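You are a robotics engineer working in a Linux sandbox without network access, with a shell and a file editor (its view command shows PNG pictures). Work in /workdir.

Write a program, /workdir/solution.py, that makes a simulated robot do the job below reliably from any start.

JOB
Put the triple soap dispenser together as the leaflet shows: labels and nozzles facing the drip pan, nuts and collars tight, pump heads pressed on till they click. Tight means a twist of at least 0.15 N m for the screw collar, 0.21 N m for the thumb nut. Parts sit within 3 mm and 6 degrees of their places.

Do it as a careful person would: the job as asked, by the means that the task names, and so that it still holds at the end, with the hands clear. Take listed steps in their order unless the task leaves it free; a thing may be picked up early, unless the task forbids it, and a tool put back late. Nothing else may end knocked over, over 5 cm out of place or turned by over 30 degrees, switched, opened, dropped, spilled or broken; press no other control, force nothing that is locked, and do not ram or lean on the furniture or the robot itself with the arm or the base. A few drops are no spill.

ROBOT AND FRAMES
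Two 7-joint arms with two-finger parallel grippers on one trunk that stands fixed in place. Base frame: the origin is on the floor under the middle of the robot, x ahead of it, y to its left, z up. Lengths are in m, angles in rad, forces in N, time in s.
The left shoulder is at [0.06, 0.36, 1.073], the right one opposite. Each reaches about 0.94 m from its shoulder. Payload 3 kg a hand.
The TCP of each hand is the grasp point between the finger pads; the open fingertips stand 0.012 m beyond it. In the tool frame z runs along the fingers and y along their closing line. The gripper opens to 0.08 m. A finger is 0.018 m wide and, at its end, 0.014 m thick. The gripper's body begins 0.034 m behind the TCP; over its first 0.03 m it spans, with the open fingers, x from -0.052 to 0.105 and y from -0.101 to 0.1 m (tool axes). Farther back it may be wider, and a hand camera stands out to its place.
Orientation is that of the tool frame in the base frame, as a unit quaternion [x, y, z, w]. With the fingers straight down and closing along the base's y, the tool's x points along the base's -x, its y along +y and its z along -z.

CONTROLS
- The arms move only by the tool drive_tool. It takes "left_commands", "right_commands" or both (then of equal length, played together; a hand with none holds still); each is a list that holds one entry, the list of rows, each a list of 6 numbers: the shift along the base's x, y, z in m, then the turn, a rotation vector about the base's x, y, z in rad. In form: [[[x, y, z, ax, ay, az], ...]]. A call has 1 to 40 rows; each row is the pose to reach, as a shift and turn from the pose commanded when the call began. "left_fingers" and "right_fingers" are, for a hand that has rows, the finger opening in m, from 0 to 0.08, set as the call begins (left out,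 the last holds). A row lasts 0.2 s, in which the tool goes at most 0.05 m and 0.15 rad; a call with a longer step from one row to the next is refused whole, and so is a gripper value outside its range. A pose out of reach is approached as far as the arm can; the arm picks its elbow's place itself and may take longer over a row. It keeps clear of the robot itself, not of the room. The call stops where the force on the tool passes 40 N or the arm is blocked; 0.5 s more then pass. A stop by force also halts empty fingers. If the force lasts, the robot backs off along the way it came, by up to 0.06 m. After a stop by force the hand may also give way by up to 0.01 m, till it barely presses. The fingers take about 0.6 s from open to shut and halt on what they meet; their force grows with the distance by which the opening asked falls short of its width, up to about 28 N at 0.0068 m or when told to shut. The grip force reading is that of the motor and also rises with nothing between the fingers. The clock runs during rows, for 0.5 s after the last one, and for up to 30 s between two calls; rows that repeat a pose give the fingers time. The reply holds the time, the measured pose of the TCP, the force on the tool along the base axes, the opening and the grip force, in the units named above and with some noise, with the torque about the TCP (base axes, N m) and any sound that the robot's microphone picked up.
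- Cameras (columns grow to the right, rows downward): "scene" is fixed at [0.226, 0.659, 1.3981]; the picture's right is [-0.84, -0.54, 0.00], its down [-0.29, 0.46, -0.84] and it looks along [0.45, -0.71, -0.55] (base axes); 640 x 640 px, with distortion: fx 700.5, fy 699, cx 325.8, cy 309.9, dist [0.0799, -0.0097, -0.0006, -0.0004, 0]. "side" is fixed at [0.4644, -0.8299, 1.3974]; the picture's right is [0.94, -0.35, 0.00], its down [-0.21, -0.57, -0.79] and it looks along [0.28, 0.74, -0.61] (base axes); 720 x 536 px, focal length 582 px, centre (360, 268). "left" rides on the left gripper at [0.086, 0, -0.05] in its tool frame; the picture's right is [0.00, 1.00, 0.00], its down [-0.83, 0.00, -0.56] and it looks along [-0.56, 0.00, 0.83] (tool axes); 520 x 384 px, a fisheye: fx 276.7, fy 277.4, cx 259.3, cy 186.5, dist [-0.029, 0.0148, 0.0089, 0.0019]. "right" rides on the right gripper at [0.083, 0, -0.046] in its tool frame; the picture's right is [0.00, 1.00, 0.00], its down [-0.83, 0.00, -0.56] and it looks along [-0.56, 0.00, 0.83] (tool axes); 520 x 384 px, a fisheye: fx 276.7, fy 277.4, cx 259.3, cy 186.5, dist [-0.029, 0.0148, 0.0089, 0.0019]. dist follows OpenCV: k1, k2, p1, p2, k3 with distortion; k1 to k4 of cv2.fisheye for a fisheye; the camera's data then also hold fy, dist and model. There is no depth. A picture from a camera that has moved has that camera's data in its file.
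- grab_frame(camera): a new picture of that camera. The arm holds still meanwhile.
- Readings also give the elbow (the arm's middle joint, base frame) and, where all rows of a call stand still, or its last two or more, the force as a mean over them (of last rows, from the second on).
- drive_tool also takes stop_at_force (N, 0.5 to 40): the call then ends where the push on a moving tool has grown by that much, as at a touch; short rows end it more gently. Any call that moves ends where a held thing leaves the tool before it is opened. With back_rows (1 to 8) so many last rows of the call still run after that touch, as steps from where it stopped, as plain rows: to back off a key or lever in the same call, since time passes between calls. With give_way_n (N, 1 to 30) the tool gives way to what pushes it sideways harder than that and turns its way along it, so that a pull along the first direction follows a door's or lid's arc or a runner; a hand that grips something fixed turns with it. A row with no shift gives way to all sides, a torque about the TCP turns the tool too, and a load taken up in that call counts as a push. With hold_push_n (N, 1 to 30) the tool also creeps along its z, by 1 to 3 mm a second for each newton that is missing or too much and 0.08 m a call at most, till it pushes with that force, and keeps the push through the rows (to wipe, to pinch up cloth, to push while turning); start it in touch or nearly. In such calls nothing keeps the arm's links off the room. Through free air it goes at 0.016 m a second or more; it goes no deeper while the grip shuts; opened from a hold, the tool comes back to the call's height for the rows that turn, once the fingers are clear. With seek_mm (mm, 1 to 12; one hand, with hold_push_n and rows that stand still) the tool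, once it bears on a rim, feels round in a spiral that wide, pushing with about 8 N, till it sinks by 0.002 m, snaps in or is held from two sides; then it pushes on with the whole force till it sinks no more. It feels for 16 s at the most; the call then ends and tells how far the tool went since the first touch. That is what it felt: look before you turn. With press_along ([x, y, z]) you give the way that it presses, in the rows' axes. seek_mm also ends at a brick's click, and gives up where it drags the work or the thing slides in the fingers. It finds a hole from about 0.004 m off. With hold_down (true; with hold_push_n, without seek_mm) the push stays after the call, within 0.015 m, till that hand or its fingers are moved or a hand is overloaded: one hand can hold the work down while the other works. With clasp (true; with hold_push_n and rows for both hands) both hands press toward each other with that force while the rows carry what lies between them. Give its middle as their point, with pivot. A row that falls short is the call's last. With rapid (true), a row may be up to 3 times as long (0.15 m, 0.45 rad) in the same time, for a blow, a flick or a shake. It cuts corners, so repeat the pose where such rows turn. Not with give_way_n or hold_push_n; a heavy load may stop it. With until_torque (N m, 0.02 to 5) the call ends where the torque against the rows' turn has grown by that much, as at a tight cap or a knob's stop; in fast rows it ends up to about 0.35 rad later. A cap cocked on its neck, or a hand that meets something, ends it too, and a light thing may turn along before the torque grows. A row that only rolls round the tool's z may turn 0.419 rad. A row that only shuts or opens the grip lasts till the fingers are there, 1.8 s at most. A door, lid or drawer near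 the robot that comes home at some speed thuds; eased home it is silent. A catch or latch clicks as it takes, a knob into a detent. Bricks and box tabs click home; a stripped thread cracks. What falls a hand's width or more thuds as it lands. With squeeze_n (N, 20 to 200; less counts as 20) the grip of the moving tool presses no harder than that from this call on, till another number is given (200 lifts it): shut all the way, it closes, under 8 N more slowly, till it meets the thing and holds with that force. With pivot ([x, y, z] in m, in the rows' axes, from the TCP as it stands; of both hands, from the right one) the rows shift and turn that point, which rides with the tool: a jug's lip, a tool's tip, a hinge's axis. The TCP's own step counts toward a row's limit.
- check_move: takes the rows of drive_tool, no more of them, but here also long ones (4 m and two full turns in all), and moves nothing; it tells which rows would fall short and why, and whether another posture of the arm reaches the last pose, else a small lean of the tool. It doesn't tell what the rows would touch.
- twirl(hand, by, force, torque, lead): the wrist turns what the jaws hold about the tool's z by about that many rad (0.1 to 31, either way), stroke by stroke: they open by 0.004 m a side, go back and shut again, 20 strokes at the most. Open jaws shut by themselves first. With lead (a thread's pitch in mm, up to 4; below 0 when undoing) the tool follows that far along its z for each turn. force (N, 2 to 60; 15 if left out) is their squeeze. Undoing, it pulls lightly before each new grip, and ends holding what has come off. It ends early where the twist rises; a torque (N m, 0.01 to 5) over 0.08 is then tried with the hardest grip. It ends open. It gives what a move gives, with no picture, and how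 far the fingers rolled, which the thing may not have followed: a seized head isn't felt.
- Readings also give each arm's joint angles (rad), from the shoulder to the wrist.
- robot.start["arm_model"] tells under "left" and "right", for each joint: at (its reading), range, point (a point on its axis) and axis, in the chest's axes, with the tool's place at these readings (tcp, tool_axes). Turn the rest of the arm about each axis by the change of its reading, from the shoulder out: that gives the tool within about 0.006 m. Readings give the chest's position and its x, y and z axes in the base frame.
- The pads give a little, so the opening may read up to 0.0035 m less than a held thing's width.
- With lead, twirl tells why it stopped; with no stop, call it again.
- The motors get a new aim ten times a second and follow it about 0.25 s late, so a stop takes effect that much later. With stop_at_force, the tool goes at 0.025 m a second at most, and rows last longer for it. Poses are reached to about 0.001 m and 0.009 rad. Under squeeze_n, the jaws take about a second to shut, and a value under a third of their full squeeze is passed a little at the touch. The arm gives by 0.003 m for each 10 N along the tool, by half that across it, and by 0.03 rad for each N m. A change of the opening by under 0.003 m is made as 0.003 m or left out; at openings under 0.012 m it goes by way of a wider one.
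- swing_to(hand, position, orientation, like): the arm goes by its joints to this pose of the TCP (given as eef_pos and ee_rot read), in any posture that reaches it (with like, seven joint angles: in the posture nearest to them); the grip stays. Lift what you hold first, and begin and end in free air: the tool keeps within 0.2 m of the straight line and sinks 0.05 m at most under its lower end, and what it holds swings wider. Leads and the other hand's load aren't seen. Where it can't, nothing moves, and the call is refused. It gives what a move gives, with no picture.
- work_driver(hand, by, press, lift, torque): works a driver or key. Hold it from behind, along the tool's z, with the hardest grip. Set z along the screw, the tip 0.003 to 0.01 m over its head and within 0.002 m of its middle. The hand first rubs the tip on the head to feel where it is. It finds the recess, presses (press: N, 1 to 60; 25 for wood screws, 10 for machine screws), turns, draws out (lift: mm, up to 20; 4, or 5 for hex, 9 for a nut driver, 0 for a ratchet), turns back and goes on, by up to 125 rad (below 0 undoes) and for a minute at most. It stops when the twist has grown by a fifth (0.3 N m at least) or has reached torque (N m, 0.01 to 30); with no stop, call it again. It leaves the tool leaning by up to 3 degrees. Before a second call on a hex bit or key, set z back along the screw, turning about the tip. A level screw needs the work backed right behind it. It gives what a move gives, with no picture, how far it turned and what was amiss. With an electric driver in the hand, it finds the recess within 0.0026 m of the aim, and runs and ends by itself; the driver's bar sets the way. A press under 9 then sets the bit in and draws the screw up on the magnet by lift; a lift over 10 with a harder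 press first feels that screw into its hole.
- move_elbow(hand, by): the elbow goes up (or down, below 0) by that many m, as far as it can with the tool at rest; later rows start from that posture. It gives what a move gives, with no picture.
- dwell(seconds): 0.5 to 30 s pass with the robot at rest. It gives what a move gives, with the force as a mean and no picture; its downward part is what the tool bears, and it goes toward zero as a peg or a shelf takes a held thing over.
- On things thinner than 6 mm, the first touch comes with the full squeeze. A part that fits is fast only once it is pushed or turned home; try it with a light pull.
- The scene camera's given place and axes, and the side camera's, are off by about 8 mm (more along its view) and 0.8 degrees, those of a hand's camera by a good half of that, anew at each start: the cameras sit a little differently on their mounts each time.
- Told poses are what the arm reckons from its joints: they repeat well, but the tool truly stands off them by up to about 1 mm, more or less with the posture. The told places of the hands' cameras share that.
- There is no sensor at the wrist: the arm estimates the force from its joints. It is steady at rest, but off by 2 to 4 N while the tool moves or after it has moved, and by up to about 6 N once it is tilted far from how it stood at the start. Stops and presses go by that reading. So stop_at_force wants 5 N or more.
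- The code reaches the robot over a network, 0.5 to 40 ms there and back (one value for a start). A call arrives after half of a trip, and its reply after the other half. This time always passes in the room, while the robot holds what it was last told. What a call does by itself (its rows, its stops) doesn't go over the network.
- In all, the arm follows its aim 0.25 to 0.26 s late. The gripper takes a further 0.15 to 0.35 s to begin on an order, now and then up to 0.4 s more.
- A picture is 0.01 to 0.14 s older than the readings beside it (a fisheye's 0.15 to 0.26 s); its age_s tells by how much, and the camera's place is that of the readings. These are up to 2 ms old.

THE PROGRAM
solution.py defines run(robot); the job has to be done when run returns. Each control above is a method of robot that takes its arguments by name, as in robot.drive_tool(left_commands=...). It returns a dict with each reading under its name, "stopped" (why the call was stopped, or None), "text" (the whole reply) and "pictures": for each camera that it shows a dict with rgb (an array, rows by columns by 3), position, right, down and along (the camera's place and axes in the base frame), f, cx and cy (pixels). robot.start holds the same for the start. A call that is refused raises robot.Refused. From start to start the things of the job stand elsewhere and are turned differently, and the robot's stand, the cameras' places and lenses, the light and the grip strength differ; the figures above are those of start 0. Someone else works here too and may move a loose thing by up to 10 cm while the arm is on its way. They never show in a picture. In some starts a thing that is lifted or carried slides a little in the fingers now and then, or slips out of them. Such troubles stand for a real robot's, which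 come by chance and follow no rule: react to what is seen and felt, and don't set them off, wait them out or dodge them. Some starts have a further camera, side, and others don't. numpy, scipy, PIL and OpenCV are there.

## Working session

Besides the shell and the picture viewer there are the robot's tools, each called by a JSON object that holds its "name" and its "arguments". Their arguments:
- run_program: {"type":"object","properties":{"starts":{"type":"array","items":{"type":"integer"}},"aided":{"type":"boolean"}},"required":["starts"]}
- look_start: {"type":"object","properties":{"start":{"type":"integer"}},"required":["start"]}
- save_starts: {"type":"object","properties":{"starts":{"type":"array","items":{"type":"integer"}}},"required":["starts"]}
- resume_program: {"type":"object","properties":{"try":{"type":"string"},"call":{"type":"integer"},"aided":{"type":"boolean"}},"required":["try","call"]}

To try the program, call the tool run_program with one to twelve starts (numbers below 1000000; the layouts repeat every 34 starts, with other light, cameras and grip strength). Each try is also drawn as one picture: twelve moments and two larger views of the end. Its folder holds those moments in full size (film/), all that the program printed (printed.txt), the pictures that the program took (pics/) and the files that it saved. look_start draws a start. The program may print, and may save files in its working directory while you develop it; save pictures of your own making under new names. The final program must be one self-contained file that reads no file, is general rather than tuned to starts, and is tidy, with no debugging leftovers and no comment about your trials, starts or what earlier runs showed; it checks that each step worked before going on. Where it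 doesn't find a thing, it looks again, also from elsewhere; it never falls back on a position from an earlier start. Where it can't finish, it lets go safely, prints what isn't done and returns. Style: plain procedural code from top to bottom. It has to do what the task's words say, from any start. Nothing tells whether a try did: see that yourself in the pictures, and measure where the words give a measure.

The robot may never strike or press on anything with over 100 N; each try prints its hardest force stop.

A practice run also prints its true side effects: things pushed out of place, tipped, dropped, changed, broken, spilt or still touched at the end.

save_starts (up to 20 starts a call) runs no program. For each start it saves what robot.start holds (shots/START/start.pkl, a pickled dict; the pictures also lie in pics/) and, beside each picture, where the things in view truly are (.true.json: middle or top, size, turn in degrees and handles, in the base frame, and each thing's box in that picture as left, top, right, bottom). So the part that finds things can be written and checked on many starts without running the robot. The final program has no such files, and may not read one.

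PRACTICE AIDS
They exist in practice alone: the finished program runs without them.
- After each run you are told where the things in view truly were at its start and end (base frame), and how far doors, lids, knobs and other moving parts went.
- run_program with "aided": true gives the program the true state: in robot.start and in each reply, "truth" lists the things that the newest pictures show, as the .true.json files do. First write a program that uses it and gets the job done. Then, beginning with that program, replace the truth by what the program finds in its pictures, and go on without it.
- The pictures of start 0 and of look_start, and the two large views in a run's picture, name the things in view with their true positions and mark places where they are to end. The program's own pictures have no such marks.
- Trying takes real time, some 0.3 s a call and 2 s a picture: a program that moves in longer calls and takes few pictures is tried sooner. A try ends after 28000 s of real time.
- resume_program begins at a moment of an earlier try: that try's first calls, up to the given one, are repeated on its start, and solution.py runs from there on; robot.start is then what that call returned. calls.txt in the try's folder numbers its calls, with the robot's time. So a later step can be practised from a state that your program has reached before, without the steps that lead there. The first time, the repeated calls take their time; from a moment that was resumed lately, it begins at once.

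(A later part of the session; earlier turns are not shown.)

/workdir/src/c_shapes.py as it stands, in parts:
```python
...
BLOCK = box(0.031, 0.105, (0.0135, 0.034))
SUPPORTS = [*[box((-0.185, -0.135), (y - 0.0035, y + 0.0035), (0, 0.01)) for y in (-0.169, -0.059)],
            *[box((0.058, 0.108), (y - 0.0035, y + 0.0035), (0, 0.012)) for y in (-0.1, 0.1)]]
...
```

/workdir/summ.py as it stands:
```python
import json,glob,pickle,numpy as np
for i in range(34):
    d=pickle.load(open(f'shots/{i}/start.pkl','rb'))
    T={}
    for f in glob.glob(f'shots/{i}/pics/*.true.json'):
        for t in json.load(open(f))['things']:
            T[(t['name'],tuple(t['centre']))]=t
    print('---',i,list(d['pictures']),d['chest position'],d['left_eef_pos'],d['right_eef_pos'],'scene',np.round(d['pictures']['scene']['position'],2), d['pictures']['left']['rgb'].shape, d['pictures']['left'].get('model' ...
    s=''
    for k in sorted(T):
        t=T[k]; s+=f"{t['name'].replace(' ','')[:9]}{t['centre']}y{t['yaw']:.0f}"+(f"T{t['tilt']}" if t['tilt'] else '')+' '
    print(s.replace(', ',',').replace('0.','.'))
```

```bash
cd /workdir && cat src/f_plan.py src/g_look.py
```

```text
# ---------------------------------------------------------------- keeping clear

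HAND_SKIN = surface_points(HAND_SOLIDS, 0.008)
WRIST_SKIN = 0.06 * unit(surface_points(np.array([box(1, 1, 1)]), 0.5))
NEAR = 0.02


@functools.cache
def finger_skin(width):
    return surface_points(finger_solids(width), 0.004)


def room_around(points, things):
    """The distance of each point from the nearest thing, up to NEAR."""
    room = np.full(len(points), NEAR)
    low, high = points.min(0) - NEAR, points.max(0) + NEAR
    for thing in things:
        solids, place = SHAPES[thing['kind']]['solids'], thing['pose']
        centres, halves = apply(place, solids[:, :3]), solids[:, 3:6] @ abs(place[:3, :3].T)
        near = ((centres + halves > low) & (centres - halves < high)).all(1)
        for solid, centre, half in zip(solids[near], centres[near], halves[near]):
            close = np.flatnonzero(abs(points[:, 2] - centre[2]) < half[2] + NEAR)
            close = close[(abs(points[close, :2] - centre[:2]) < half[:2] + NEAR).all(1)]
            if len(close):
                local = (points[close] - place[:3, 3]) @ place[:3, :3]
                room[close] = np.minimum(room[close], distance_to(solid[None], local))
    return room


def tightness(hand, tool, width, things, load=None):
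    """From 0, where the hand and its load have plenty of room, to 1 and more, where they would touch something."""
    fingers = apply(tool, finger_skin(round(width, 3)))
    body = np.vstack([apply(tool, HAND_SKIN), wrist_point(hand, tool) + WRIST_SKIN])
    room = room_around(np.vstack([fingers, body] + ([] if load is None else [apply(tool, load)])), things)
    fingers, body, carried = np.split(room, [len(fingers), len(fingers) + len(body)])
    return max(0, (0.006 - fingers.min()) / 0.005, (0.016 - body.min()) / 0.014, (0.006 - carried.min(initial=1)) / 0.005)


def is_clear(hand, poses, width, things, load=None, limit=1.0):
    return all(tightness(hand, tool, width, things, load) < limit for tool in poses)


def along_line(tool, shift):
    count = int(np.ceil(np.linalg.norm(shift) / 0.012))
    return [shifted(tool, shift * (i + 1) / count) for i in range(count)]


def way_out(hand, tool, width, things, load=None, length=0.06):
    """A pose with free air above it to which the hand can draw back from this one, or None."""
    for direction in (-tool[:3, 2], UP, unit(UP - tool[:3, 2]))[0 if load is None else 1:] + (-tool[:3, 2],):
        poses = along_line(tool, length * direction)
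        if in_reach(hand, poses[-1]) and is_clear(hand, poses + along_line(poses[-1], 0.07 * UP), width, things, load):
            return poses[-1]
    return None


def drawn_in(hand, tool):
    """The pose, moved toward the shoulder as far as the arm needs."""
    for _ in range(60):
        if stretch(hand, tool) < LONGEST_STRETCH - 0.008:
            break
        tool = shifted(tool, 0.004 * unit((SHOULDER[hand] - tool[:3, 3]) * (1, 1, 0)))
    return tool


def raised(hand, tool, height):
    return drawn_in(hand, shifted(tool, (height - tool[2, 3]) * UP)) if height > tool[2, 3] else tool


def route(hand, start, end, width, things, load=None):
    """The corners of a way from start to end that passes over everything with room to spare."""
    height = min(start[2, 3], end[2, 3]) if load is not None else TABLE_HEIGHT + 0.18
    while height < 1.2:
        corners = [raised(hand, tool, height) for tool in (start, end)]
        if is_clear(hand, corners[:1] + between(hand, *corners, 0.012, 0.07), width, things, load, 0.01):
            break
        height += 0.02
    return [raised(hand, tool, height + 0.015) for tool in (start, end)] + [end]


# ---------------------------------------------------------------- ways to grip

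ROUND = ('nut', 'collar', 'pump')


def grips_at(point, width, yaws, leans, cost=0.0, backs=(0,), spare=0.014):
    """Grips on a part in its own frame; the fingers lean about the line along which they close."""
    return [dict(tool=pose(point, downward(*np.radians([yaw, lean]))) @ pose((0, 0, -back)), width=width,
                 open=min(0.08, max(0.018, width + spare)), release=max(0.013, width + 0.008), cost=cost + 40 * back)
            for yaw in yaws for lean in leans for back in backs]


def make_grips():
    around, both = range(0, 360, 15), (0, 12, -12, 24, -24, 35, -35)
    steep = (45, -45, 57, -57)
    grips = {
        'flask': grips_at((0, 0, 0.1085), 0.0255, around, both)
        + grips_at((0, 0, 0.1075), 0.0255, around, steep + (80, -80), 0.3, (0, 0.005))
        + grips_at((0, 0, 0.082), 0.048, range(0, 360, 90), steep, backs=(0.008, 0.014))
        + [grip for z in (0.02, 0.045, 0.07)
           for grip in grips_at((0, 0, z), 0.048, range(0, 360, 90), (90, -90, 110, -110), 6 * abs(z - 0.045), (0.008,))],
        'pump': grips_at((0, 0, 0.0165), 0.0135, around, both + steep, backs=(0, 0.004)),
        'collar': grips_at((0, 0, 0.015), 0.0353, around, both + steep, backs=(0, 0.003)),
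        'nut': grips_at((0, 0, 0.015), 0.0273, around, both + steep, backs=(0, 0.003)),
        'head': grips_at((0, 0, 0.015), 0.0233, [a + b for a in (0, 180) for b in (0, 15, -15, 28, -28)], both + steep, backs=(0, 0.003))
        + grips_at((-0.02, 0, 0.015), 0.0628, (90, 270), both + steep, 0.1, (0, 0.003))
        + [grip for x in (-0.026, -0.04) for grip in grips_at((x, 0, 0.019), 0.0084, (0, 180), both + steep, 0.4)],
        'grate': grips_at((0, 0, 0.028), 0.0052, (90, 270), both),
        'pan': [grip for x in (-0.0235, 0.0235) for y in (0, 0.025, -0.025)
                for grip in grips_at((x, y, 0.019), 0.0023, (90, 270), both[:5], 8 * abs(y), spare=0.02)],
        'bar': [grip for y in (0, 0.035, -0.035) for grip in grips_at((0, y, 0.006), 0.0438, (90, 270), both, 3 * abs(y), (0, 0.007))]
        + [{**grip, 'in holes': True} for y in (0.035, -0.035)
           for grip in grips_at((0, y, 0.008), 0.0406, (0, 180), (0, 12, -12, -18, -23, -26), 0.3, spare=0.0154)]}
    for kind in ('collar', 'nut', 'head'):
        grips[kind] += [dict(grip, open=grip['width'] + 0.006, release=grip['width'] + 0.006, cost=grip['cost'] + 0.4) for grip in grips[kind]]
    for kind in ('flask', 'pump', 'collar', 'nut', 'head', 'grate'):
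        grips[kind] = [grip for grip in grips[kind] if distance_to(
            SHAPES[kind]['solids'], apply(grip['tool'], np.vstack([finger_skin(grip['release']), HAND_SKIN[HAND_SKIN[:, 2] > -0.05]]))).min() > 0.001]
    return grips


GRIPS = make_grips()


def strain(hand, tools):
    """How awkward poses are for the arm: the lean, and the nearness to its limits. Infinite out of reach."""
    lean = np.arccos(np.clip(-tools[..., 2, 2], -1, 1))
    cost = lean + 10 * np.maximum(0, stretch(hand, tools) - 0.685) + 0.3 * np.maximum(0, abs(wrist_roll(hand, tools)) - 2)
    return np.where(in_reach(hand, tools) & (lean < 1.05), cost, np.inf)


def plan_grip(hand, tool, grip, part, things, pull):
    """How to reach a grip and lift the part out with it, or None if something is in the way."""
    tight = tightness(hand, tool, grip['open'], things)
    if tight >= 1:
        return None
    lifted = shifted(tool, pull * UP)
    load = apply(np.linalg.inv(grip['tool']), SKIN[part['kind']])
    if not in_reach(hand, lifted) or not is_clear(hand, [tool] + along_line(tool, pull * UP), grip['width'], things):
        return None
    hover, out = way_out(hand, tool, grip['open'], things), way_out(hand, lifted, grip['width'], things, load, 0.024)
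    return None if hover is None or out is None else dict(tool=tool, hover=hover, lifted=lifted, out=out, cost=0.5 * tight)


def obstacles(part=None):
    """Everything whose place is known, apart from this part."""
    station = state['station']
    return [dict(station, kind='room'), station] + [other for other in state['parts'] if not other['lost']
                                                    and (part is None or other['number'] != part['number'])]


def free_height(part):
    """How far the part has to rise to come free of what is around it."""
    skin, things = apply(part['pose'], SKIN[part['kind']]), obstacles(part)
    return next((height for height in np.arange(0.008, 0.13, 0.002) if room_around(skin + height * UP, things).min() > 0.0035), 0.13)


def grip_strains(kind, places):
    """The strain for each hand, each of the part's places and each grip; poses that have failed count extra."""
    tools = np.array(places)[:, None] @ np.array([grip['tool'] for grip in GRIPS[kind]])
    costs = np.array([strain(hand, tools) for hand in HANDS])
    for hand, failed in state['setbacks']:
        nearness = np.linalg.norm((tools - failed)[..., :3, :] * (1, 1, 1, 25), axis=(-2, -1))
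        costs[HANDS.index(hand)] += 0.5 * np.maximum(0, 1 - nearness)
    return costs


def plan_transfer(part, goals, known, budget=3.0):
    """The best hand and grip for taking a part to one of the goals, or None. Known keeps the grips looked into so far."""
    things, grips = obstacles(part), GRIPS[part['kind']]
    costs = (grip_strains(part['kind'], [part['pose']]) + grip_strains(part['kind'], [goal['pose'] for goal in goals])
             + [grip['cost'] for grip in grips] + [[goal['cost']] for goal in goals])

    def look_into(hand, place, grip):
        tool = place @ grip['tool']
        key = hand, grip['open'], (tool.round(4) + 0).tobytes()
        if key not in known:
            rise = known.setdefault(place[:3, 2:].round(4).tobytes(), [])
            rise[:] = rise or [free_height(dict(part, pose=place))]
            known[key] = plan_grip(hand, tool, grip, part, things, rise[0])
        return known[key]

    best = dict(cost=budget)
    for h, g, i in zip(*np.unravel_index(np.argsort(costs, axis=None), costs.shape)):
        hand, goal, grip, cost = HANDS[h], goals[g], grips[i], costs[h, g, i]
        if cost > best['cost'] - 0.1:
            break
        pick = (goal['spare'] or 'in holes' not in grip) and look_into(hand, part['pose'], grip)
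        place = pick and cost + pick['cost'] < best['cost'] and look_into(hand, goal['pose'], dict(grip, open=grip['release']))
        if place and cost + pick['cost'] + place['cost'] < best['cost']:
            best = dict(cost=cost + pick['cost'] + place['cost'], part=part, hand=hand, grip=grip, goal=goal, pick=pick, place=place)
    return best if 'hand' in best else None


def spare_places(part):
    """Free places where the part can be set down, upright or as it lies, to be gripped anew."""
    kind, station = part['kind'], state['station']['pose']
    if kind == 'bar':
        return [station @ pose((-0.164, -0.099, 0.01), turn(UP, np.radians(yaw))) for yaw in (-7, 173)]
    rotations = [] if kind == 'pump' else [np.eye(3)]
    if part['pose'][2, 2] < 0.7:
        rotations.append(part['pose'][:3, :3])
    spots = [*itertools.product([-0.15], np.arange(-0.13, 0.34, 0.035)), *itertools.product((-0.07, 0.0), (0.22, 0.27, 0.32)),
             *itertools.product((-0.15, -0.08), (-0.46, 0.46))]
    things, places = obstacles(part)[1:], []
    for rotation, (x, y), yaw in itertools.product(rotations, spots, range(0, 360, 180 if kind in ('pan', 'grate') else 45)):
        place = station @ pose((x, y, 0), turn(UP, np.radians(yaw)) @ rotation) @ pose(-SHAPES[kind]['solids'][0, :3])
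        skin = apply(place, SKIN[kind])
        ground = ground_height(skin)
        lift = (ground[0] - skin[:, 2].min()) * UP
        if np.ptp(ground) == 0 and room_around(skin[::3] + lift, things).min() > 0.008:
            places.append(shifted(place, lift))
    return places


def plan_detour(part, goals, known, budget):
    """The first of the transfers that take a part to one of the goals by way of spare places, or None."""
    kind = part['kind']
    places = [place for place in spare_places(part) if gap(place, part['pose'])[0] > 0.01 or gap(place, part['pose'])[1] > 0.5]
    if not places:
        return None
    if part['pose'][2, 2] < 0.7:
        goals = goals + [dict(pose=place, spare=True, cost=1.2) for place in places if place[2, 2] > 0.7]
    last = grip_strains(kind, [goal['pose'] for goal in goals]) + [[goal['cost']] for goal in goals]
    least = (grip_strains(kind, places) + last.min(1, keepdims=True)).min((0, 2))
    stops = [dict(pose=place, spare=True, cost=cost + 0.3 * gap(place, goals[0]['pose'])[0]) for place, cost in zip(places, least)]
    best = None
    for _ in range(8):
        plan = plan_transfer(part, stops, known, best['cost'] if best else budget)
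        if plan is None:
            break
        onward = plan_transfer(dict(part, pose=plan['goal']['pose']), goals, known, 4)
        plan['cost'] += (onward['cost'] if onward else 4) - plan['goal']['cost']
        plan['goal']['cost'] = np.inf
        if plan['cost'] < (best['cost'] if best else budget):
            best = plan
    return best


def plan_move(part, goals):
    """How to take the part to one of the goals, directly or by a detour. None if there is no way."""
    known = {}
    direct = plan_transfer(part, goals, known)
    detour = (direct is None or direct['cost'] > 1.5) and plan_detour(part, goals, known, direct['cost'] - 0.7 if direct else 8)
    return dict(detour, cost=detour['cost'] + 0.7) if detour else direct


def goals_at(kind, support, offset):
    """The poses, all equally right, in which a part sits at that offset from its support."""
    step = 15 if kind in ROUND else 360 if kind in ('flask', 'head') else 180
    level = state['station']['pose'][:3, :3]
    return [dict(pose=pose(support['pose'][:3, 3] + level @ offset, level @ turn(UP, np.radians(yaw))), spare=False, cost=0)
            for yaw in range(0, 360, step)]


# ---------------------------------------------------------------- getting about and looking

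class Mishap(Exception):
    """A step did not go as planned."""


class Slip(Mishap):
    """The part has left the fingers."""


PARKED = {hand: pose((0.45, 0.5 * SIDE[hand], 1.08), downward()) for hand in HANDS}

# Places of the hand for the first pictures, in the station's x and y, and its height, yaw and lean.
SURVEY = {'left': [(-0.125, 0.03, 0.23, 0, 0), (-0.045, 0.1, 0.23, -1.57, 0), (-0.045, 0.38, 0.27, -1.57, 0),
                   (-0.005, 0.3, 0.27, -3.14, 0), (-0.125, 0.32, 0.27, 0, -0.2), (-0.065, 0.2, 0.27, 1.27, 0)],
          'right': [(-0.125, -0.03, 0.23, 0, 0), (-0.045, -0.1, 0.23, 1.57, 0), (-0.045, -0.35, 0.23, 1.57, 0),
                    (-0.005, -0.25, 0.25, 3.14, 0), (-0.125, -0.32, 0.25, 0, -0.2), (-0.065, -0.15, 0.25, -1.27, 0)]}


def look(hand):
    call('dwell', seconds=0.5)
    picture = state['robot'].grab_frame(camera=hand)['pictures'][hand]
    return make_view(hand, picture, tool_pose(hand), opening(hand))


def shift_world(change):
    """Moves the station and all that is known to lie around it."""
    for thing in [state['station']] + [part for part in state['parts'] if part['pose'] is not None]:
        thing['pose'] = change @ thing['pose']


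def use(hand):
    """Parks the other hand and takes on this arm's reckoning of where things are."""
    other = state['hand']
    if other != hand:
        travel(other, PARKED[other])
        shift_world(pose(state['bias'][hand] - state['bias'][other]))
        state['hand'] = hand


def bump(hand, reason):
    """The mishap of meeting something unforeseen, after which the loose parts nearby are looked for anew."""
    state['setbacks'].append((hand, tool_pose(hand)))
    for part in obstacles()[2:]:
        if part['seat'] is None and part['kind'] != 'pump' and np.linalg.norm((middle(part) - tool_pose(hand)[:3, 3])[:2]) < 0.15:
            part['lost'] = True
    return Mishap(reason)


def check_arrival(hand, target):
    distance, angle = gap(tool_pose(hand), target)
    if distance > 0.005 or angle > 0.05:
        state['setbacks'].append((hand, target))
        raise Mishap('the arm fell short')


def travel(hand, target, fingers=None):
    """Takes the empty hand over everything to the target."""
    before = state['station']['pose'][:3, 3].copy()
    use(hand)
    target = shifted(target, state['station']['pose'][:3, 3] - before)
    width = max(opening(hand), fingers or 0)
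    for corner in route(hand, tool_pose(hand), target, width, obstacles()):
        gently = {'stop_at_force': 10} if corner[2, 3] < min(state['aim'][hand][2, 3] - 0.005, TABLE_HEIGHT + 0.17) else {}
        stopped = move(hand, corner, fingers=fingers, **gently)
        if stopped:
            raise bump(hand, stopped)
    check_arrival(hand, target)


def viewpoints(point, things, toward=None):
    """Hand poses from which the camera has a clear sight of the point, the easiest first."""
    found = []
    for hand, yaw, height, ahead in itertools.product(HANDS, np.radians(range(0, 360, 30)), (0.11, 0.16, 0.21), (0, -0.06, 0.05)):
        rotation = downward(yaw)
        tool = drawn_in(hand, pose(point + height * UP + ahead * rotation[:, 0], rotation))
        sight = apply(tool, CAMERA) - point
        across, down = abs(sight @ rotation[:, 1]), np.arctan2(sight @ rotation[:, 0], sight[2])
        if in_reach(hand, tool) and across < 0.1 and 0.15 < down < 0.85 and (toward is None or unit(sight) @ toward > 0.35):
            hidden = any(hidden_by(SHAPES[t['kind']]['solids'], *apply(np.linalg.inv(t['pose']), np.array([[point]]))[:1],
                                   apply(np.linalg.inv(t['pose']), point + sight))[0] for t in things[1:])
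            found.append((strain(hand, tool) + 3 * np.linalg.norm(sight) + 5 * across + hidden + 0.3 * (hand != state['hand']), hand, tool, unit(sight)))
    return sorted(found, key=lambda entry: entry[0])


CAMERA = np.array([0.085, 0, -0.048])


def look_around(point, part, count, toward=None):
    """Pictures of a place from different sides, all with one hand's camera."""
    things, views, sights = obstacles(part), [], []
    choices = viewpoints(point, things, toward)
    while len(views) < count and choices:
        choices.sort(key=lambda entry: entry[0] + sum(2 * max(0, entry[3] @ sight - 0.6) / 0.4 for sight in sights))
        _, hand, tool, sight = choices.pop(0)
        if tightness(hand, tool, 0.08, obstacles()) == 0 and tool[2, 3] > TABLE_HEIGHT + 0.15:
            travel(hand, tool, fingers=0.08)
            views.append(look(hand))
            sights.append(sight)
            choices = [entry for entry in choices if entry[1] == hand]
    return views


def survey(hand):
    """Pictures of this hand's side of the table."""
    views = []
    for x, y, z, yaw, lean in SURVEY[hand]:
        use(hand)
        target = drawn_in(hand, state['station']['pose'] @ pose((x, y, z), downward(yaw, lean)))
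        move(hand, raised(hand, tool_pose(hand), min(target[2, 3], TABLE_HEIGHT + 0.24)), target, fingers=0.08)
        views.append(look(hand))
    return views


def check_station():
    """Looks whether the station has been shifted, and follows it with all that lies on the mat."""
    views = look_around(apply(state['station']['pose'], np.array([-0.03, 0, 0.06])), None, 3)
    station = dict(state['station'])
    share = refit(station, views, obstacles()[2:], (0.004, 0.004, 0.0003, 0.0001, 0.0001, 0.015))
    if share < 0.45:
        share, station = max((share, station), find_station(views), key=lambda entry: entry[0])
    note('station', share, 1000 * (station['pose'] - state['station']['pose'])[:3, 3])  # DEV
    if share > 0.3:
        shift_world(station['pose'] @ np.linalg.inv(state['station']['pose']))
    state['station doubted'] = False


def take_note(part, found, views, needed):
    note('found', part['name'], found['score'], against_truth(found))  # DEV
    if found['score'] > needed:
        part.update(pose=found['pose'], lost=False)
        if part['kind'] == 'flask':
            forget_label(part)
            read_label(part, views)


def find_in(views, parts, needed):
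    """Looks in the pictures for lost parts, first where they were and then anywhere."""
    nearby = {}
    for part in parts:
        if part['pose'] is not None:
            trial, others = dict(part), obstacles()[1:]
            chosen = best_views(trial, views, others)
            share = refit(trial, chosen, others, (0.004, 0.004, 0.004, 0.12, 0.12, 0.12))
            nearby[part['number']] = dict(trial, score=share * coloured_share(trial, chosen, others))
            take_note(part, nearby[part['number']], views, 0.5)
    for part in parts:
        if part['lost']:
            found = search(part, views, obstacles()[1:])
            found = max(found, nearby.get(part['number'], found), key=lambda trial: trial['score'])
            take_note(part, found, views, needed)
            if part['lost'] and found['score'] > 0.2:
                part['pose'] = found['pose']


def look_closely(part):
    """Looks for a lost part around the place where it last seemed to be, and for others that were lost there."""
    point = middle(part)
    views = look_around(np.r_[point[:2], np.clip(point[2], TABLE_HEIGHT + 0.06, TABLE_HEIGHT + 0.14)], part, 3)
    if views:
        find_in(views, [other for other in state['parts'] if other['lost'] and other['pose'] is not None
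                        and np.linalg.norm(middle(other) - point) < 0.12], 0.33)


def locate(part):
    """Looks for a lost part, where it last was and then all over the table."""
    if part['pose'] is not None:
        look_closely(part)
    for hand in sorted(HANDS, key=lambda hand: hand != state['hand']):
        if part['lost']:
            hint = part['pose']
            find_in(survey(hand), [part], 0.42)
            if part['lost'] and part['pose'] is not None and (hint is None or gap(hint, part['pose'])[0] > 0.03):
                look_closely(part)
    part['missing'] = part['lost']


def look_for_label(flask):
    """Looks at the faces of the flask that have not been seen, until it is clear which has the label."""
    for _ in range(2):
        unseen = [flask['pose'][:3, :3] @ turn(UP, face * np.pi / 2)[:, 0] for face in np.flatnonzero(flask['sureness'] == 0)]
        for inward in unseen:
            if not label_is_known(flask) and inward[2] < 0.5:
                read_label(flask, look_around(middle(flask) - 0.024 * inward, flask, 1, -inward))


def touch_plate(hand):
    """Feels the height of the base plate, which pictures from above cannot tell, and sets the camera's mount by it."""
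    use(hand)
    station, things = state['station']['pose'], obstacles()
    tools = [station @ pose((-0.062, y, 0.034), downward(yaw)) for y in np.arange(-0.12, 0.13, 0.02) for yaw in np.radians(range(0, 360, 90))]
    tool = min(tools, key=lambda tool: strain(hand, tool) + 3 * tightness(hand, shifted(tool, -0.004 * UP), 0, things))
    travel(hand, shifted(tool, 0.05 * UP), fingers=0)
    move(hand, shifted(tool, 0.004 * UP), step=0.02, stop_at_force=8)
    for _ in range(3):
        stopped = move(hand, shifted(tool, -0.022 * UP), step=0.002, stop_at_force=6)
        error = tool_pose(hand)[2, 3] - FINGERTIP - (station[2, 3] + 2 * PLATE[5])
        note('touch', hand, error, stopped, state['readings'][hand + '_ft_force'])  # DEV
        if stopped and abs(error) < 0.01:
            state['mount'][hand][:3] -= error * np.array([0, -0.559, 0.829])
            state['bias'][hand] += error * UP
            shift_world(pose(error * UP))
            break
    move(hand, shifted(tool, 0.05 * UP), step=0.02)
    return True


FINGERTIP = 0.0125


def get_bearings():
    """Finds the station, calibrates both cameras and finds the parts."""
    move('right', PARKED['right'], fingers=0.08)
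    for hand in HANDS:
        use(hand)
        views = []
        for y in (0.1, -0.1, 0.25):
            move(hand, pose((0.55, y * SIDE[hand], 1.08), downward()), fingers=0.08)
            views.append(look(hand))
            learn_mat_colour(views[-1])
            share, station = find_station(views)
            note('first', share, station['pose'][:3, 3])  # DEV
            if share > 0.3:
                break
        else:
            raise Mishap('the base is nowhere to be seen')
        state['station'] = state['station'] or station
        views += survey(hand)
        state['mount'][hand] = calibrate_by_features(views)
        share, station = find_station(views[:3])
        share = fit(station, views, [], (0.003, 0.003, 0.003, 0.001, 0.001, 0.01), (3, 2, 1.5), with_mount=True)
        station['pose'] = pose(station['pose'][:3, 3], levelling(station['pose'][:3, :3])[0] @ station['pose'][:3, :3])
        note('calibrated', share, station['pose'][:3, 3], state['mount'][hand])  # DEV
        if hand != HANDS[0]:
            state['bias'][hand] = station['pose'][:3, 3] - state['station']['pose'][:3, 3]
        shift_world(station['pose'] @ np.linalg.inv(state['station']['pose']))
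        if hand == HANDS[0]:
            for pump, hole in zip(parts_named('pump'), RACK_HOLES):
                pump.update(pose=station['pose'] @ pose(hole), lost=False)
        find_in(views, [part for part in state['parts'] if part['lost'] and part['side'] == hand], 0.42)
    for hand in HANDS[::-1]:
        persist(touch_plate, hand)


def parts_named(name):
    return [part for part in state['parts'] if part['name'] == name]
```

```bash
cd /workdir && cat src/h_act.py src/z_main.py src/zz_dev.py mk.sh mkres.py lg.sh off.py
```

```text
# ---------------------------------------------------------------- handling parts

# How far above its seat a part may stop and still be in it, and by what turns to try again if it isn't.
SEAT_PLAY = {'pan': 0.0022, 'grate': 0.0035, 'flask': 0.007, 'bar': 0.006, 'nut': 0.004, 'pump': 0.005, 'collar': 0.004, 'head': 0.004}
RETRY_TURN = {'pan': 0.01, 'grate': 0.008, 'flask': 0.035, 'bar': 0.005}
# The twist to screw to, and the thread's pitch in mm.
THREADS = {'nut': (0.29, 1.25), 'collar': (0.22, 3)}
RETRIES = [(0, 0, 0), (0.002, 0, 1), (-0.002, 0, -1), (0, 0.0025, 1.5), (0, -0.0025, -1.5)]


def set_fingers(hand, width):
    move(hand, *[state['aim'][hand]] * 5, fingers=width)


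def push(hand, rows, **options):
    """Pushes straight down with a set force and then takes the load off the arm. Returns the push's reply."""
    reply = call('drive_tool', **{hand + '_commands': [[[0.0] * 6] * rows]}, press_along=[0, 0, -1], **options)
    for _ in range(5):
        force = np.array(state['readings'][hand + '_ft_force'])
        if np.linalg.norm(force) < 6:
            break
        call('drive_tool', **{hand + '_commands': [[[*map(float, force * (0.00015, 0.00015, 0.0003)), 0.0, 0.0, 0.0]]]})
    forget_aim(hand)
    return reply


def confirm(part, view, spread=0.003):
    """Refits a part in a picture from close by. Raises a mishap if it isn't where it was."""
    others = obstacles(part)[1:]
    trial = dict(part)
    tilt = 0.08 if part['kind'] == 'head' else 0.005
    share = refit(trial, [view], others, (spread, spread, 0.0005, tilt, tilt, 0.04))
    colour = coloured_share(trial, [view], others)
    note('confirm', part['name'], share, colour, 1000 * (middle(trial) - middle(part)), against_truth(trial))  # DEV
    if share < (0.2 if part['doubted'] else 0.33) or colour < 0.3:
        part.update(lost=True, doubted=True)
        raise Mishap('the %s is not where it was' % part['name'])
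    part['pose'] = trial['pose']
    if part['kind'] == 'flask':
        read_label(part, [view])
        if gap(trial['pose'], part['pose'])[1] > 0.1:
            raise Mishap('the label is on another side')


def grip_pose(part, grip, planned):
    """The hand's pose for a grip on the part as it now lies; a round part's own turn doesn't count."""
    tool = part['pose'] @ grip['tool']
    return pose(tool[:3, 3], planned[:3, :3]) if part['kind'] in ROUND else tool


def reach_for(hand, part, grip, way):
    """Brings the open fingers around a part, looking at it on the way."""
    back = (way['hover'] - way['tool'])[:3, 3]
    use(hand)
    travel(hand, shifted(grip_pose(part, grip, way['tool']), back), fingers=grip['open'])
    confirm(part, look(hand))
    tool = grip_pose(part, grip, way['tool'])
    state['retreat'] = back
    move(hand, shifted(tool, 0.9 * back), step=0.02)
    if move(hand, tool, step=0.02, stop_at_force=8) and gap(tool_pose(hand), tool)[0] > 0.002:
        state['setbacks'].append((hand, tool))
        part['lost'] = True
        raise bump(hand, 'the fingers met something on their way to the %s' % part['name'])
    confirm(part, look(hand), 0.0015)
    tool = grip_pose(part, grip, tool)
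    if gap(tool, tool_pose(hand))[0] > 0.0008:
        move(hand, tool, step=0.01, stop_at_force=8)


def take_hold(hand, part, grip):
    """Shuts the fingers on the part and returns its pose in the hand."""
    set_fingers(hand, 0)
    note('gripped', part['name'], opening(hand), grip['width'], state['readings'][hand + '_grip_force'], state['readings'][hand + '_ft_force'])  # DEV
    if abs(opening(hand) - grip['width']) > 0.0035 or opening(hand) < 0.001:
        state['setbacks'].append((hand, tool_pose(hand)))
        set_fingers(hand, grip['open'])
        part['lost'] = True
        raise Mishap('the fingers did not close on the %s' % part['name'])
    error = np.linalg.inv(tool_pose(hand)) @ part['pose'] @ grip['tool']
    turned = Rotation.from_matrix(error[:3, :3]).as_rotvec()
    return nudged(np.eye(4), np.r_[error[:3, 3] * (1, 0, 1), turned * (0, 1, 1)]) @ np.linalg.inv(grip['tool'])


def check_hold(plan, stopped):
    """Raises a mishap if the part has left the fingers."""
    if opening(plan['hand']) < max(0.001, plan['grip']['width'] - 0.015) or 'left the tool' in (stopped or ''):
        plan['part'].update(pose=tool_pose(plan['hand']) @ plan['held'], lost=True)
        raise Slip('the %s slipped out of the fingers' % plan['part']['name'])
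    return stopped


def carry(plan, *targets, **options):
    """Moves the hand that holds a part; nothing but a wanted touch may stop it."""
    stopped = check_hold(plan, move(plan['hand'], *targets, **options))
    if stopped and 'stop_at_force' not in options:
        raise bump(plan['hand'], stopped)
    return stopped


def refit_held(plan):
    """Looks whether the part has slid in the fingers."""
    view = look(plan['hand'])
    part = dict(plan['part'], pose=view['tool'] @ plan['held'])
    share = refit(part, [view], [], (0.0015, 0.0006, 0.003, 0.012, 0.04, 0.03), view['tool'])
    fitted = np.linalg.inv(view['tool']) @ part['pose']
    change = fitted @ np.linalg.inv(plan['held'])  # DEV
    note('held', part['name'], share, 1000 * change[:3, 3], np.degrees(Rotation.from_matrix(change[:3, :3]).as_rotvec()), against_truth(part), view['width'])  # DEV
    if share > 0.25:
        plan['held'] = fitted


def put_down(plan, place, way, snug):
    """Carries the held part to a place and lowers it until it bears. Tells whether it went all the way."""
    hand, part, kind = plan['hand'], plan['part'], plan['part']['kind']
    rise = (way['lifted'] - way['tool'])[2, 3] + 0.002

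    def tool_at(height, aside=(0, 0), yaw=0):
        return shifted(turned_about(place, place[:3, 3], turn(UP, yaw)), (*aside, height)) @ np.linalg.inv(plan['held'])

    def shortfall():
        return (tool_pose(hand) @ plan['held'] - place)[2, 3]

    above = shifted(tool_at(0), (way['out'] - way['tool'])[:3, 3])
    for corner in route(hand, tool_pose(hand), above, opening(hand), obstacles(part), apply(plan['held'], SKIN[kind])):
        carry(plan, corner, step=0.03)
    check_arrival(hand, above)
    found = None
    for *aside, turns in RETRIES if snug else RETRIES[:1]:
        refit_held(plan)
        aside, yaw = aside if found is None else found, turns * RETRY_TURN.get(kind, 0) * (found is None)
        carry(plan, tool_at(rise, aside, yaw), step=0.015, stop_at_force=8)
        carry(plan, tool_at(-0.005, aside, yaw), step=0.004, stop_at_force=6)
        note('lowered', part['name'], 1000 * shortfall(), bool(state['readings']['stopped']), 1000 * np.array(aside), state['readings'][hand + '_ft_force'])  # DEV
        first = last = shortfall()
        while snug and last > SEAT_PLAY[kind]:
            stopped = push(hand, 3, hold_push_n=8, seek_mm=3 if kind == 'pan' else 4)['stopped']
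            note('sought', part['name'], 1000 * (tool_pose(hand) @ plan['held'] - place)[:3, 3], (stopped or '')[28:70])  # DEV
            check_hold(plan, stopped)
            last, sunk = shortfall(), last - shortfall()
            if sunk < 0.0015:
                break
        if last < (SEAT_PLAY[kind] if snug else 0.012):
            return True
        tipped = tool_pose(hand)[:3, :3] @ tool_at(0)[:3, :3].T
        here = (tool_pose(hand) @ plan['held'] - place)[:2, 3]
        found = here - 0.0012 * unit(tipped[2, :2]) if first - last > 0.002 and found is None else None
        carry(plan, shifted(tool_pose(hand), (rise - last) * UP), step=0.01)
        carry(plan, tool_at(rise + 0.004), step=0.01)
    return False


def let_go(plan, way):
    hand = plan['hand']
    set_fingers(hand, plan['grip']['release'])
    move(hand, shifted(tool_pose(hand), (way['hover'] - way['tool'])[:3, 3]), step=0.015)


def transfer(plan):
    """Carries out a planned transfer; a part that can't get to its goal is put back. Looks where it has ended."""
    hand, part, goal, way = plan['hand'], plan['part'], plan['goal'], plan['pick']
    note('PLAN', part['name'], hand, plan['cost'], 'spare' if goal['spare'] else 'seat', way['tool'][:3, 2:].T, plan['place']['tool'][:3, 2:].T, plan['grip']['width'])  # DEV
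    before = state['station']['pose'][:3, 3].copy()
    reach_for(hand, part, plan['grip'], way)
    place = shifted(goal['pose'], state['station']['pose'][:3, 3] - before)
    plan['held'] = take_hold(hand, part, plan['grip'])
    state['retreat'], gripped = None, tool_pose(hand)
    try:
        carry(plan, *[shifted(gripped, (way[corner] - way['tool'])[:3, 3]) for corner in ('lifted', 'out')], step=0.015)
        if not put_down(plan, place, plan['place'], not goal['spare']):
            raise Mishap('the %s did not go into its seat' % part['name'])
        way = plan['place']
    except Slip:
        raise
    except Mishap as mishap:
        note('MISHAP', str(mishap))  # DEV
        state['setbacks'].append((hand, plan['place']['tool']))
        state['station doubted'] = True
        place = part['pose']
        carry(plan, shifted(tool_pose(hand), 0.02 * UP), step=0.01, stop_at_force=15)
        put_down(plan, place, way, part['kind'] == 'pump')
    let_go(plan, way)
    part.update(pose=place, doubted=False, fast=False)
    confirm(part, look(hand), 0.0012)


def recover(mishap):
    """Gets the hand empty and clear after a mishap."""
    note('MISHAP', str(mishap))  # DEV
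    hand = state['hand']
    if state['retreat'] is not None:
        move(hand, shifted(tool_pose(hand), state['retreat']), step=0.015)
    elif tool_pose(hand)[2, 3] < TABLE_HEIGHT + 0.22:
        move(hand, raised(hand, tool_pose(hand), tool_pose(hand)[2, 3] + 0.03), step=0.015)
    state['retreat'] = None


def persist(step, *arguments, tries=8):
    """Repeats a step until it gives a result, and recovers from mishaps on the way."""
    trouble = None
    for _ in range(tries):
        try:
            if state['station doubted']:
                check_station()
            for part in state['parts']:
                if part['lost'] and not part['missing']:
                    locate(part)
            result = step(*arguments)
            if result:
                return result
        except Mishap as mishap:
            trouble = mishap
            recover(mishap)
    raise trouble or Mishap('it took too many tries')


def not_seen(name):
    """The mishap of needing a part that hasn't been found, after which it is looked for again."""
    for part in parts_named(name):
        part['missing'] = False
    return Mishap('the %s is nowhere to be seen' % name)


def sits_at(part, support, offset):
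    """Whether the part is in its seat at that offset from the support, loose or made fast."""
    goals = goals_at(part['kind'], support, offset)
    shift = (part['pose'] - goals[0]['pose'])[:3, 3]
    if part['kind'] in (*ROUND, 'head'):
        straight = part['pose'][2, 2] > 0.96
    else:
        straight = min(gap(part['pose'], goal['pose'])[1] for goal in goals) < 0.09
    return straight and np.linalg.norm(shift[:2]) < 0.004 and -0.012 < shift[2] < SEAT_PLAY[part['kind']]


def fill_seat(name, support, offset):
    """Takes the next step toward having a part of that name fast in its seat. Returns the part once it is."""
    parts = [part for part in parts_named(name) if not part['lost']]
    for part in parts:
        if sits_at(part, support, offset):
            part['seat'] = support, offset
            if name in THREADS and not part['fast']:
                tighten(part, *THREADS[name])
            elif name == 'head' and not part['fast']:
                press_home(part)
            else:
                return part
            return None
    loose = [part for part in parts if part['seat'] is None or not sits_at(part, *part['seat'])]
    if not loose:
        raise not_seen(name)
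    if name in POCKETS:
        look_for_label(loose[0])
    plans = [plan_move(part, goals_at(part['kind'], support, offset)) for part in loose]
    if not any(plans):
        raise Mishap('there is no way to move the ' + name)
    transfer(min(filter(None, plans), key=lambda plan: plan['cost']))
    return None


def install(name, support, offset):
    return persist(fill_seat, name, support, offset, tries=12)


def bring_bar_forward():
    """The bar lies behind the base, where the flasks would shut it in."""
    bar, = parts_named('bar')
    if bar['lost']:
        raise not_seen('bar')
    if apply(np.linalg.inv(state['station']['pose']), middle(bar))[0] < 0.02:
        return True
    plan = plan_transfer(bar, [dict(pose=place, spare=True, cost=0) for place in spare_places(bar)], {}, 5)
    if plan is None:
        raise Mishap('there is no way to move the bar')
    transfer(plan)
    return False


def from_above(part, grip):
    """The hand and the way for an upright grip on a seated part."""
    things, choices = obstacles(part), []
    for hand, yaw in itertools.product(HANDS, np.radians(range(0, 360, 30))):
        tool = pose(apply(part['pose'], grip['tool'][:3, 3]), downward(yaw))
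        cost = strain(hand, tool) + 0.3 * (hand != state['hand']) + 0.05 * abs(wrist_roll(hand, tool))
        choices.append((cost + tightness(hand, tool, grip['open'], things), hand, tool))
    _, hand, tool = min(choices, key=lambda choice: choice[0])
    return hand, dict(tool=tool, hover=shifted(tool, 0.06 * UP))


def tighten(part, torque, lead):
    """Screws a nut or a collar further down."""
    grip = GRIPS[part['kind']][0]
    hand, way = from_above(part, grip)
    reach_for(hand, part, grip, way)
    start = tool_pose(hand)[2, 3]
    for _ in range(3):
        reply = call('twirl', hand=hand, by=20, torque=torque, lead=lead)
        if reply['stopped']:
            break
    forget_aim(hand)
    sunk = start - tool_pose(hand)[2, 3]
    note('twirl', part['name'], reply['stopped'], reply.get('fingers rolled'), 1000 * sunk)  # DEV
    part['pose'] = shifted(part['pose'], -min(sunk, 0.007) * UP)
    move(hand, shifted(tool_pose(hand), 0.06 * UP), step=0.02)
    state['retreat'] = None
    part['fast'] = 'torque asked for' in (reply['stopped'] or '')
    confirm(part, look(hand), 0.001)


def press_home(head):
    """Presses a pump head on its stem with closed fingers."""
    hand, way = from_above(head, dict(tool=pose((0, 0, 0.02 + FINGERTIP)), open=0))
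    travel(hand, shifted(way['tool'], 0.03 * UP), fingers=0)
    move(hand, shifted(way['tool'], -0.01 * UP), step=0.004, stop_at_force=6)
    start = tool_pose(hand)[2, 3]
    reply = push(hand, 12, hold_push_n=25)
    note('press', 1000 * (start - way['tool'][2, 3]), 1000 * (tool_pose(hand)[2, 3] - way['tool'][2, 3]))  # DEV
    move(hand, shifted(tool_pose(hand), 0.07 * UP), step=0.02)
    head['fast'] = 'snap' in reply['text'] or 'click' in reply['text']
    if head['fast']:
        head['pose'] = shifted(head['pose'], -0.006 * UP)
        confirm(head, look(hand), 0.001)


# ---------------------------------------------------------------- the job

def assemble():
    station = state['station']
    pan = install('pan', station, (-0.062, 0, 0.012))
    install('grate', pan, (0, 0, 0.004))
    persist(bring_bar_forward)
    flasks = [install(name, station, (0, y, 0.012)) for name, y in reversed(POCKETS.items())]
    install('bar', station, (0, 0, 0.104))
    for y in POSTS:
        install('nut', station, (0, y, 0.1175))
    pumps = [install('pump', flask, (0, 0, 0.116)) for flask in reversed(flasks)]
    for pump in reversed(pumps):
        install('collar', pump, (0, 0, -0.0065))
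    for pump in pumps:
        install('head', pump, (0, 0, 0.024))


def finish():
    try:
        assemble()
    except Mishap as mishap:
        print('Not done:', mishap)
    travel(state['hand'], PARKED[state['hand']])


def run(robot):
    names = [*POCKETS, 'bar', 'pan', *['collar'] * 3, *['pump'] * 3, 'grate', *['head'] * 3, *['nut'] * 2]
    parts = [{'number': number, 'name': name, 'kind': 'flask' if name in POCKETS else name, 'pose': None, 'lost': True,
              'missing': False, 'doubted': False, 'seat': None, 'fast': False, 'side': 'left' if number < 8 else 'right'}
             for number, name in enumerate(names)]
    state.update({'robot': robot, 'readings': dict(robot.start), 'aim': {}, 'free moves': {}, 'hand': 'left', 'retreat': None,
                  'mount': {hand: np.zeros(6) for hand in HANDS}, 'bias': {hand: np.zeros(3) for hand in HANDS},
                  'mat colour': {}, 'station': None, 'station doubted': False, 'parts': parts, 'setbacks': [],
                  'random': np.random.default_rng(0)})
    for hand in HANDS:
        forget_aim(hand)
    get_bearings()
    finish()


# ---- DEV
import time as _time, pickle as _pickle, traceback as _tb
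_RESUME = None
def _resumed(): finish()
_NAME = {'pan': 'drip pan', 'grate': 'drip grate', 'bar': 'lock bar', 'nut': 'thumb nut', 'pump': 'dip tube pump', 'collar': 'screw collar', 'head': 'pump head'}
_MID = {'flask': (0, 0, .058), 'pump': (0, 0, -.035), 'bar': (0, 0, .003), 'pan': (0, 0, .009), 'grate': (0, 0, .014), 'collar': (0, 0, .0085), 'head': (-.02, 0, .01), 'nut': (0, 0, .0085)}
_D = {'n': 0, 'truth': [], 'views': []}
def _f(a):
    if isinstance(a, (float, np.floating)): return '%.4g' % a if abs(a) < .1 else '%.2f' % a
    if isinstance(a, np.ndarray) or isinstance(a, list) and a and isinstance(a[0], (float, int)):
        a = np.array(a, float).ravel(); return '[' + ' '.join(('%.4f' if abs(a).max() < .05 else '%.3f' if abs(a).max() <= 1.1 and len(a) != 3 else '%.1f' if abs(a).max() > 1.1 else '%.3f') % x for x in a) + ']'
    return str(a)
def note(*a):
    line = '%d t%.0f ' % (_D['n'], state['readings']['t']) + ' '.join(map(_f, a))
    with open('log.txt', 'a') as f: f.write(line + '\n')
    if a[0] == 'MISHAP': print(line[:110])
def against_truth(p):
    T = [t for t in _D['truth'] if t['name'] == _NAME.get(p['name'], p['name'] + ' flask')]
    if not T: return ''
    c = apply(p['pose'], np.array(_MID[p['kind']])); t = min(T, key=lambda t: np.linalg.norm(c - t['centre']))
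    yaw = (np.degrees(np.arctan2(p['pose'][1, 0], p['pose'][0, 0])) - t['yaw'] - 90 + 180) % 360 - 180
    return 'TRUTH(err %s tilt %.0f/%d%s)' % (_f(1000 * (c - t['centre']) + 1e-9).replace('000', ''), np.degrees(np.arccos(min(1, p['pose'][2, 2]))), t['tilt'], '' if p['kind'] in ROUND else ' dyaw %.0f' % yaw)
class _Spy:
    def __init__(s, r): s.r = r; s.start = r.start; s.Refused = r.Refused
    def __getattr__(s, k):
        def f(**kw):
            r = getattr(s.r, k)(**kw); _D['n'] += 1
            if r.get('truth'): _D['truth'] = r['truth']['things'] if isinstance(r['truth'], dict) else r['truth']
            if 'heard' in r.get('text', ''): note('HEARD', k, r['text'][r['text'].index('heard'):][:60].replace('\n', ' '))
            if r.get('stopped') and 'changed by as much' not in r['stopped']: note('STOP', k, r['stopped'])
            return r
        return f
_look = look
def look(hand):
    v = _look(hand)
    _D['views'].append(dict(n=_D['n'], view={k: v[k] for k in v if k not in ('rgb', 'smooth', 'field')}, truth=_D['truth'], state=_pickle.dumps({k: state[k] for k in state if k not in ('robot', 'readings')})))
    return v
_run = run
def run(robot):
    t0 = _time.time()
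    try:
        if _RESUME:
            r = robot.dwell(seconds=0.5); n = min(_RESUME, key=lambda n: abs(_RESUME[n][0] - r['t'])); _D['n'] = n + 1
            state.update(_pickle.loads(_RESUME[n][1]), robot=_Spy(robot), readings=dict(r)); _resumed()
        else: _run(_Spy(robot))
    except Exception: print(_tb.format_exc()[-900:]); note('CRASH', _tb.format_exc())
    _pickle.dump(_D['views'], open('views.pkl', 'wb'))
    print('seated', sum(p['seat'] is not None for p in state['parts']), 'calls', _D['n'], 'real %.0f' % (_time.time() - t0))
#!/bin/sh
cd /workdir
if [ "$1" = final ]; then cat src/[a-z]_*.py | grep -v '# DEV$' > solution.py
else cat src/[a-z]_*.py src/zz_dev.py $1 > solution.py; fi
python -c "import solution" && wc -l solution.py
"""mkres.py RUN n,n,.. [extra.py]: builds solution.py that restores the pickled state at those looks when resumed there"""
import sys,pickle,base64,zlib,os
run=sys.argv[1]; V={e['n']:e for e in pickle.load(open(f'runs/{run}/views.pkl','rb'))}
T={int(l.split()[0]):float(l.split()[1]) for l in open(f'runs/{run}/calls.txt') if l[0].isdigit()}
S={n:(T[n],V[n]['state']) for n in map(int,sys.argv[2].split(','))}
open('res.py','w').write("_RESUME=_pickle.loads(__import__('zlib').decompress(__import__('base64').b64decode(%r)))\n"%base64.b64encode(zlib.compress(pickle.dumps(S))).decode()+(open(sys.argv[3]).read() if len(sys.argv)>3 else ''))
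os.system('./mk.sh res.py')
#!/bin/bash
# lg.sh RUN from to [extra grep -v pattern]: compact log
grep -v -E 'first|calibrated|touch|STOP|gripped' runs/$1/log.txt | sed -E 's/TRUTH//; s/-?0\.000/0/g; s/(\): )?it sank and bears.*/sank/; s/\] \[[-0-9. ]*\]$/]/; /PLAN/! s/(-?[0-9]\.[0-9])[0-9]{2}\b/\1/g; s/ [-0-9., ]*\]* *(chest|xes).*//; s/the twist at the wrist rose to the//' | awk -v a=$2 -v b=$3 '$1>=a && $1<=b' | grep -v -E "confirm.* 0\.[5-9][0-9] [01]\.[0-9][0-9] ${4:+|$4}" | cut -c1-125
import os; os.path.exists('/workdir/v/o.png') and os.remove('/workdir/v/o.png')
import glob,json,os,pickle,time,sys
src=''.join(open(f).read() for f in sorted(glob.glob('/workdir/src/[a-y]_*.py')))
exec(compile(src,'src','exec'))
np.set_printoptions(suppress=True,linewidth=200,precision=4)
CAM={'left':np.array([.086,0,-.05]),'right':np.array([.083,0,-.046])}
RC=np.array([[0,1,0],[-.829,0,-.559],[-.559,0,.829]]).T
def loadview(f,width=.08):
    p=json.load(open(f[:-4]+'.json')); p['rgb']=cv2.imread(f)[:,:,::-1].copy(); h=f[:-4].split('_')[-1]
    v=make_view(h,p,None,width); R=v['told'][:3,:3]@RC.T; v['tool']=pose(v['told'][:3,3]-R@CAM[h],R); v['name']=f
    return v
def survey(s):
    return {h:[loadview(f) for f in sorted(glob.glob(f'runs/014_start{s}/pics/*{h}.png'))[1:]] for h in HANDS}
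STARTS=[0,2,3,4,11,14,16,19,24,25,28,32]
def truth(s):
    T={}
    for f in glob.glob(f'shots/{s%34}/pics/*.true.json'):
        for t in json.load(open(f))['things']: T[(t['name'],tuple(t['centre']))]=t
    return list(T.values())
def y0of(s): return [t for t in truth(s) if t['name']=='lock bar'][0]['centre'][1]
def draw(view,things,others=(),sc=3,crop=None,found=False):
    a=cv2.resize(view['rgb'][:,:,::-1],None,fx=sc,fy=sc,interpolation=cv2.INTER_CUBIC); allp=[]
    for t in things:
        eye=camera_pose(view)[:3,3]; sp=max(.001,.008*np.linalg.norm(eye-t['pose'][:3,3]))
        S=edge_samples(t['kind'],apply(np.linalg.inv(t['pose']),eye),sp); P=apply(t['pose'],S[:,:3]); P=P[visible(view,P,[*things,*others])]
        uv=(project(view,P)+.5)*sc-.5; allp.append(uv)
        for q in uv: cv2.circle(a,(int(round(q[0])),int(round(q[1]))),1 if sc>2 else 0,(0,0,255),-1)
    if crop:
        c=allp[0].mean(0) if len(allp[0]) else (0,0); a=cv2.getRectSubPix(a,(crop,crop),(float(round(c[0])),float(round(c[1]))))
    return a
state['mount']={h:np.zeros(6) for h in HANDS}
from mont import mont
KIND={'flask':'flask','pump':'pump','bar':'bar','pan':'pan','grate':'grate','collar':'collar','head':'head','nut':'nut'}
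MID={'flask':(0,0,.058),'pump':(0,0,-.035),'bar':(0,0,.003),'pan':(0,0,.009),'grate':(0,0,.014),'collar':(0,0,.0085),'head':(-.02,0,.01),'nut':(0,0,.0085)}
def true_thing(t,dy=np.zeros(3)):
    k=t['name'].split()[-1]; R=turn(UP,np.radians(t['yaw']+90))
    return dict(kind=k,name=t['name'].replace(' flask','') if k=='flask' else k,pose=pose(np.array(t['centre'])-R@MID[k]+dy,R),tilt=t['tilt'])
def setup(s):
    C=pickle.load(open('v/cal2.pkl','rb'))
    for h in HANDS: state['mount'][h]=C[s,h][1]
    return {h:dict(kind='station',pose=C[s,h][2]) for h in HANDS}
def runviews(run):
    V=pickle.load(open(f'runs/{run}/views.pkl','rb')); out={}
    F=sorted((f for f in glob.glob(f"runs/{run}/pics/*.png") if not os.path.basename(f).startswith('000_')),key=lambda f:int(os.path.basename(f).split('_')[0]))
    if len(F)!=len(V): print('pics',len(F),'views',len(V))
    for e,f in zip(V,F): out[e['n']]=(f,e)
    return out
def at(run,n):
    """loads the state and the view of call n"""
    f,e=runviews(run)[n]; v={k:x for k,x in e['view'].items() if k not in('classes','tones')}
    v['rgb']=cv2.imread(f)[:,:,::-1].copy(); v['smooth']=cv2.GaussianBlur(np.sqrt(np.asarray(v['rgb'],np.float32)+10),(0,0),.7)
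    state.update(pickle.loads(e['state'])); return v,e['truth']
def note(*a): print(*a)
def against_truth(p): return ''
```

```bash
cd /workdir && sed -i 's/box((-0.185, -0.135), (y - 0.0035/box((-0.179, -0.139), (y - 0.0035/' src/c_shapes.py && sed -i 's/pose((-0.164, -0.099, 0.01)/pose((-0.163, -0.099, 0.01)/' src/f_plan.py && ./mk.sh && cp solution.py v/sol022.py && python summ.py 2>/dev/null | head -5 | cut -c1-200
```

```text
1665 solution.py
--- 0 ['scene', 'right', 'left', 'side'] [0.0, 0.0, 1.073] [0.4072, 0.0528, 1.092] [0.4316, -0.2917, 1.1014] scene [0.23 0.66 1.4 ] (384, 520, 3) fisheye 276.7
bodywashf[.719,.107,.807]y-154 condition[.68,.339,.764]y-4T90 diptubepu[.654,-.323,.818]y-90 diptubepu[.72,-.323,.818]y-90 diptubepu[.786,-.323,.818]y-90 dripgrate[.605,-.214,.773]y-90 drippan[.605,.0
--- 1 ['scene', 'right', 'left', 'side'] [-0.0, -0.0, 1.0731] [0.5922, 0.265, 1.0044] [0.5125, -0.2643, 1.1121] scene [ 1.31 -0.03  1.55] (384, 520, 3) fisheye 276.7
bodywashf[.719,.2,.807]y150 condition[.635,.225,.807]y-96 diptubepu[.654,-.223,.818]y-90 diptubepu[.72,-.223,.818]y-90 diptubepu[.786,-.223,.818]y-90 dripgrate[.605,-.114,.773]y-90 drippan[.605,.1,.75
--- 2 ['scene', 'right', 'left', 'side'] [-0.0, -0.0001, 1.073] [0.594, 0.158, 1.0275] [0.5447, -0.2077, 1.1045] scene [-0.22 -1.1   1.78] (384, 520, 3) fisheye 276.7
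```

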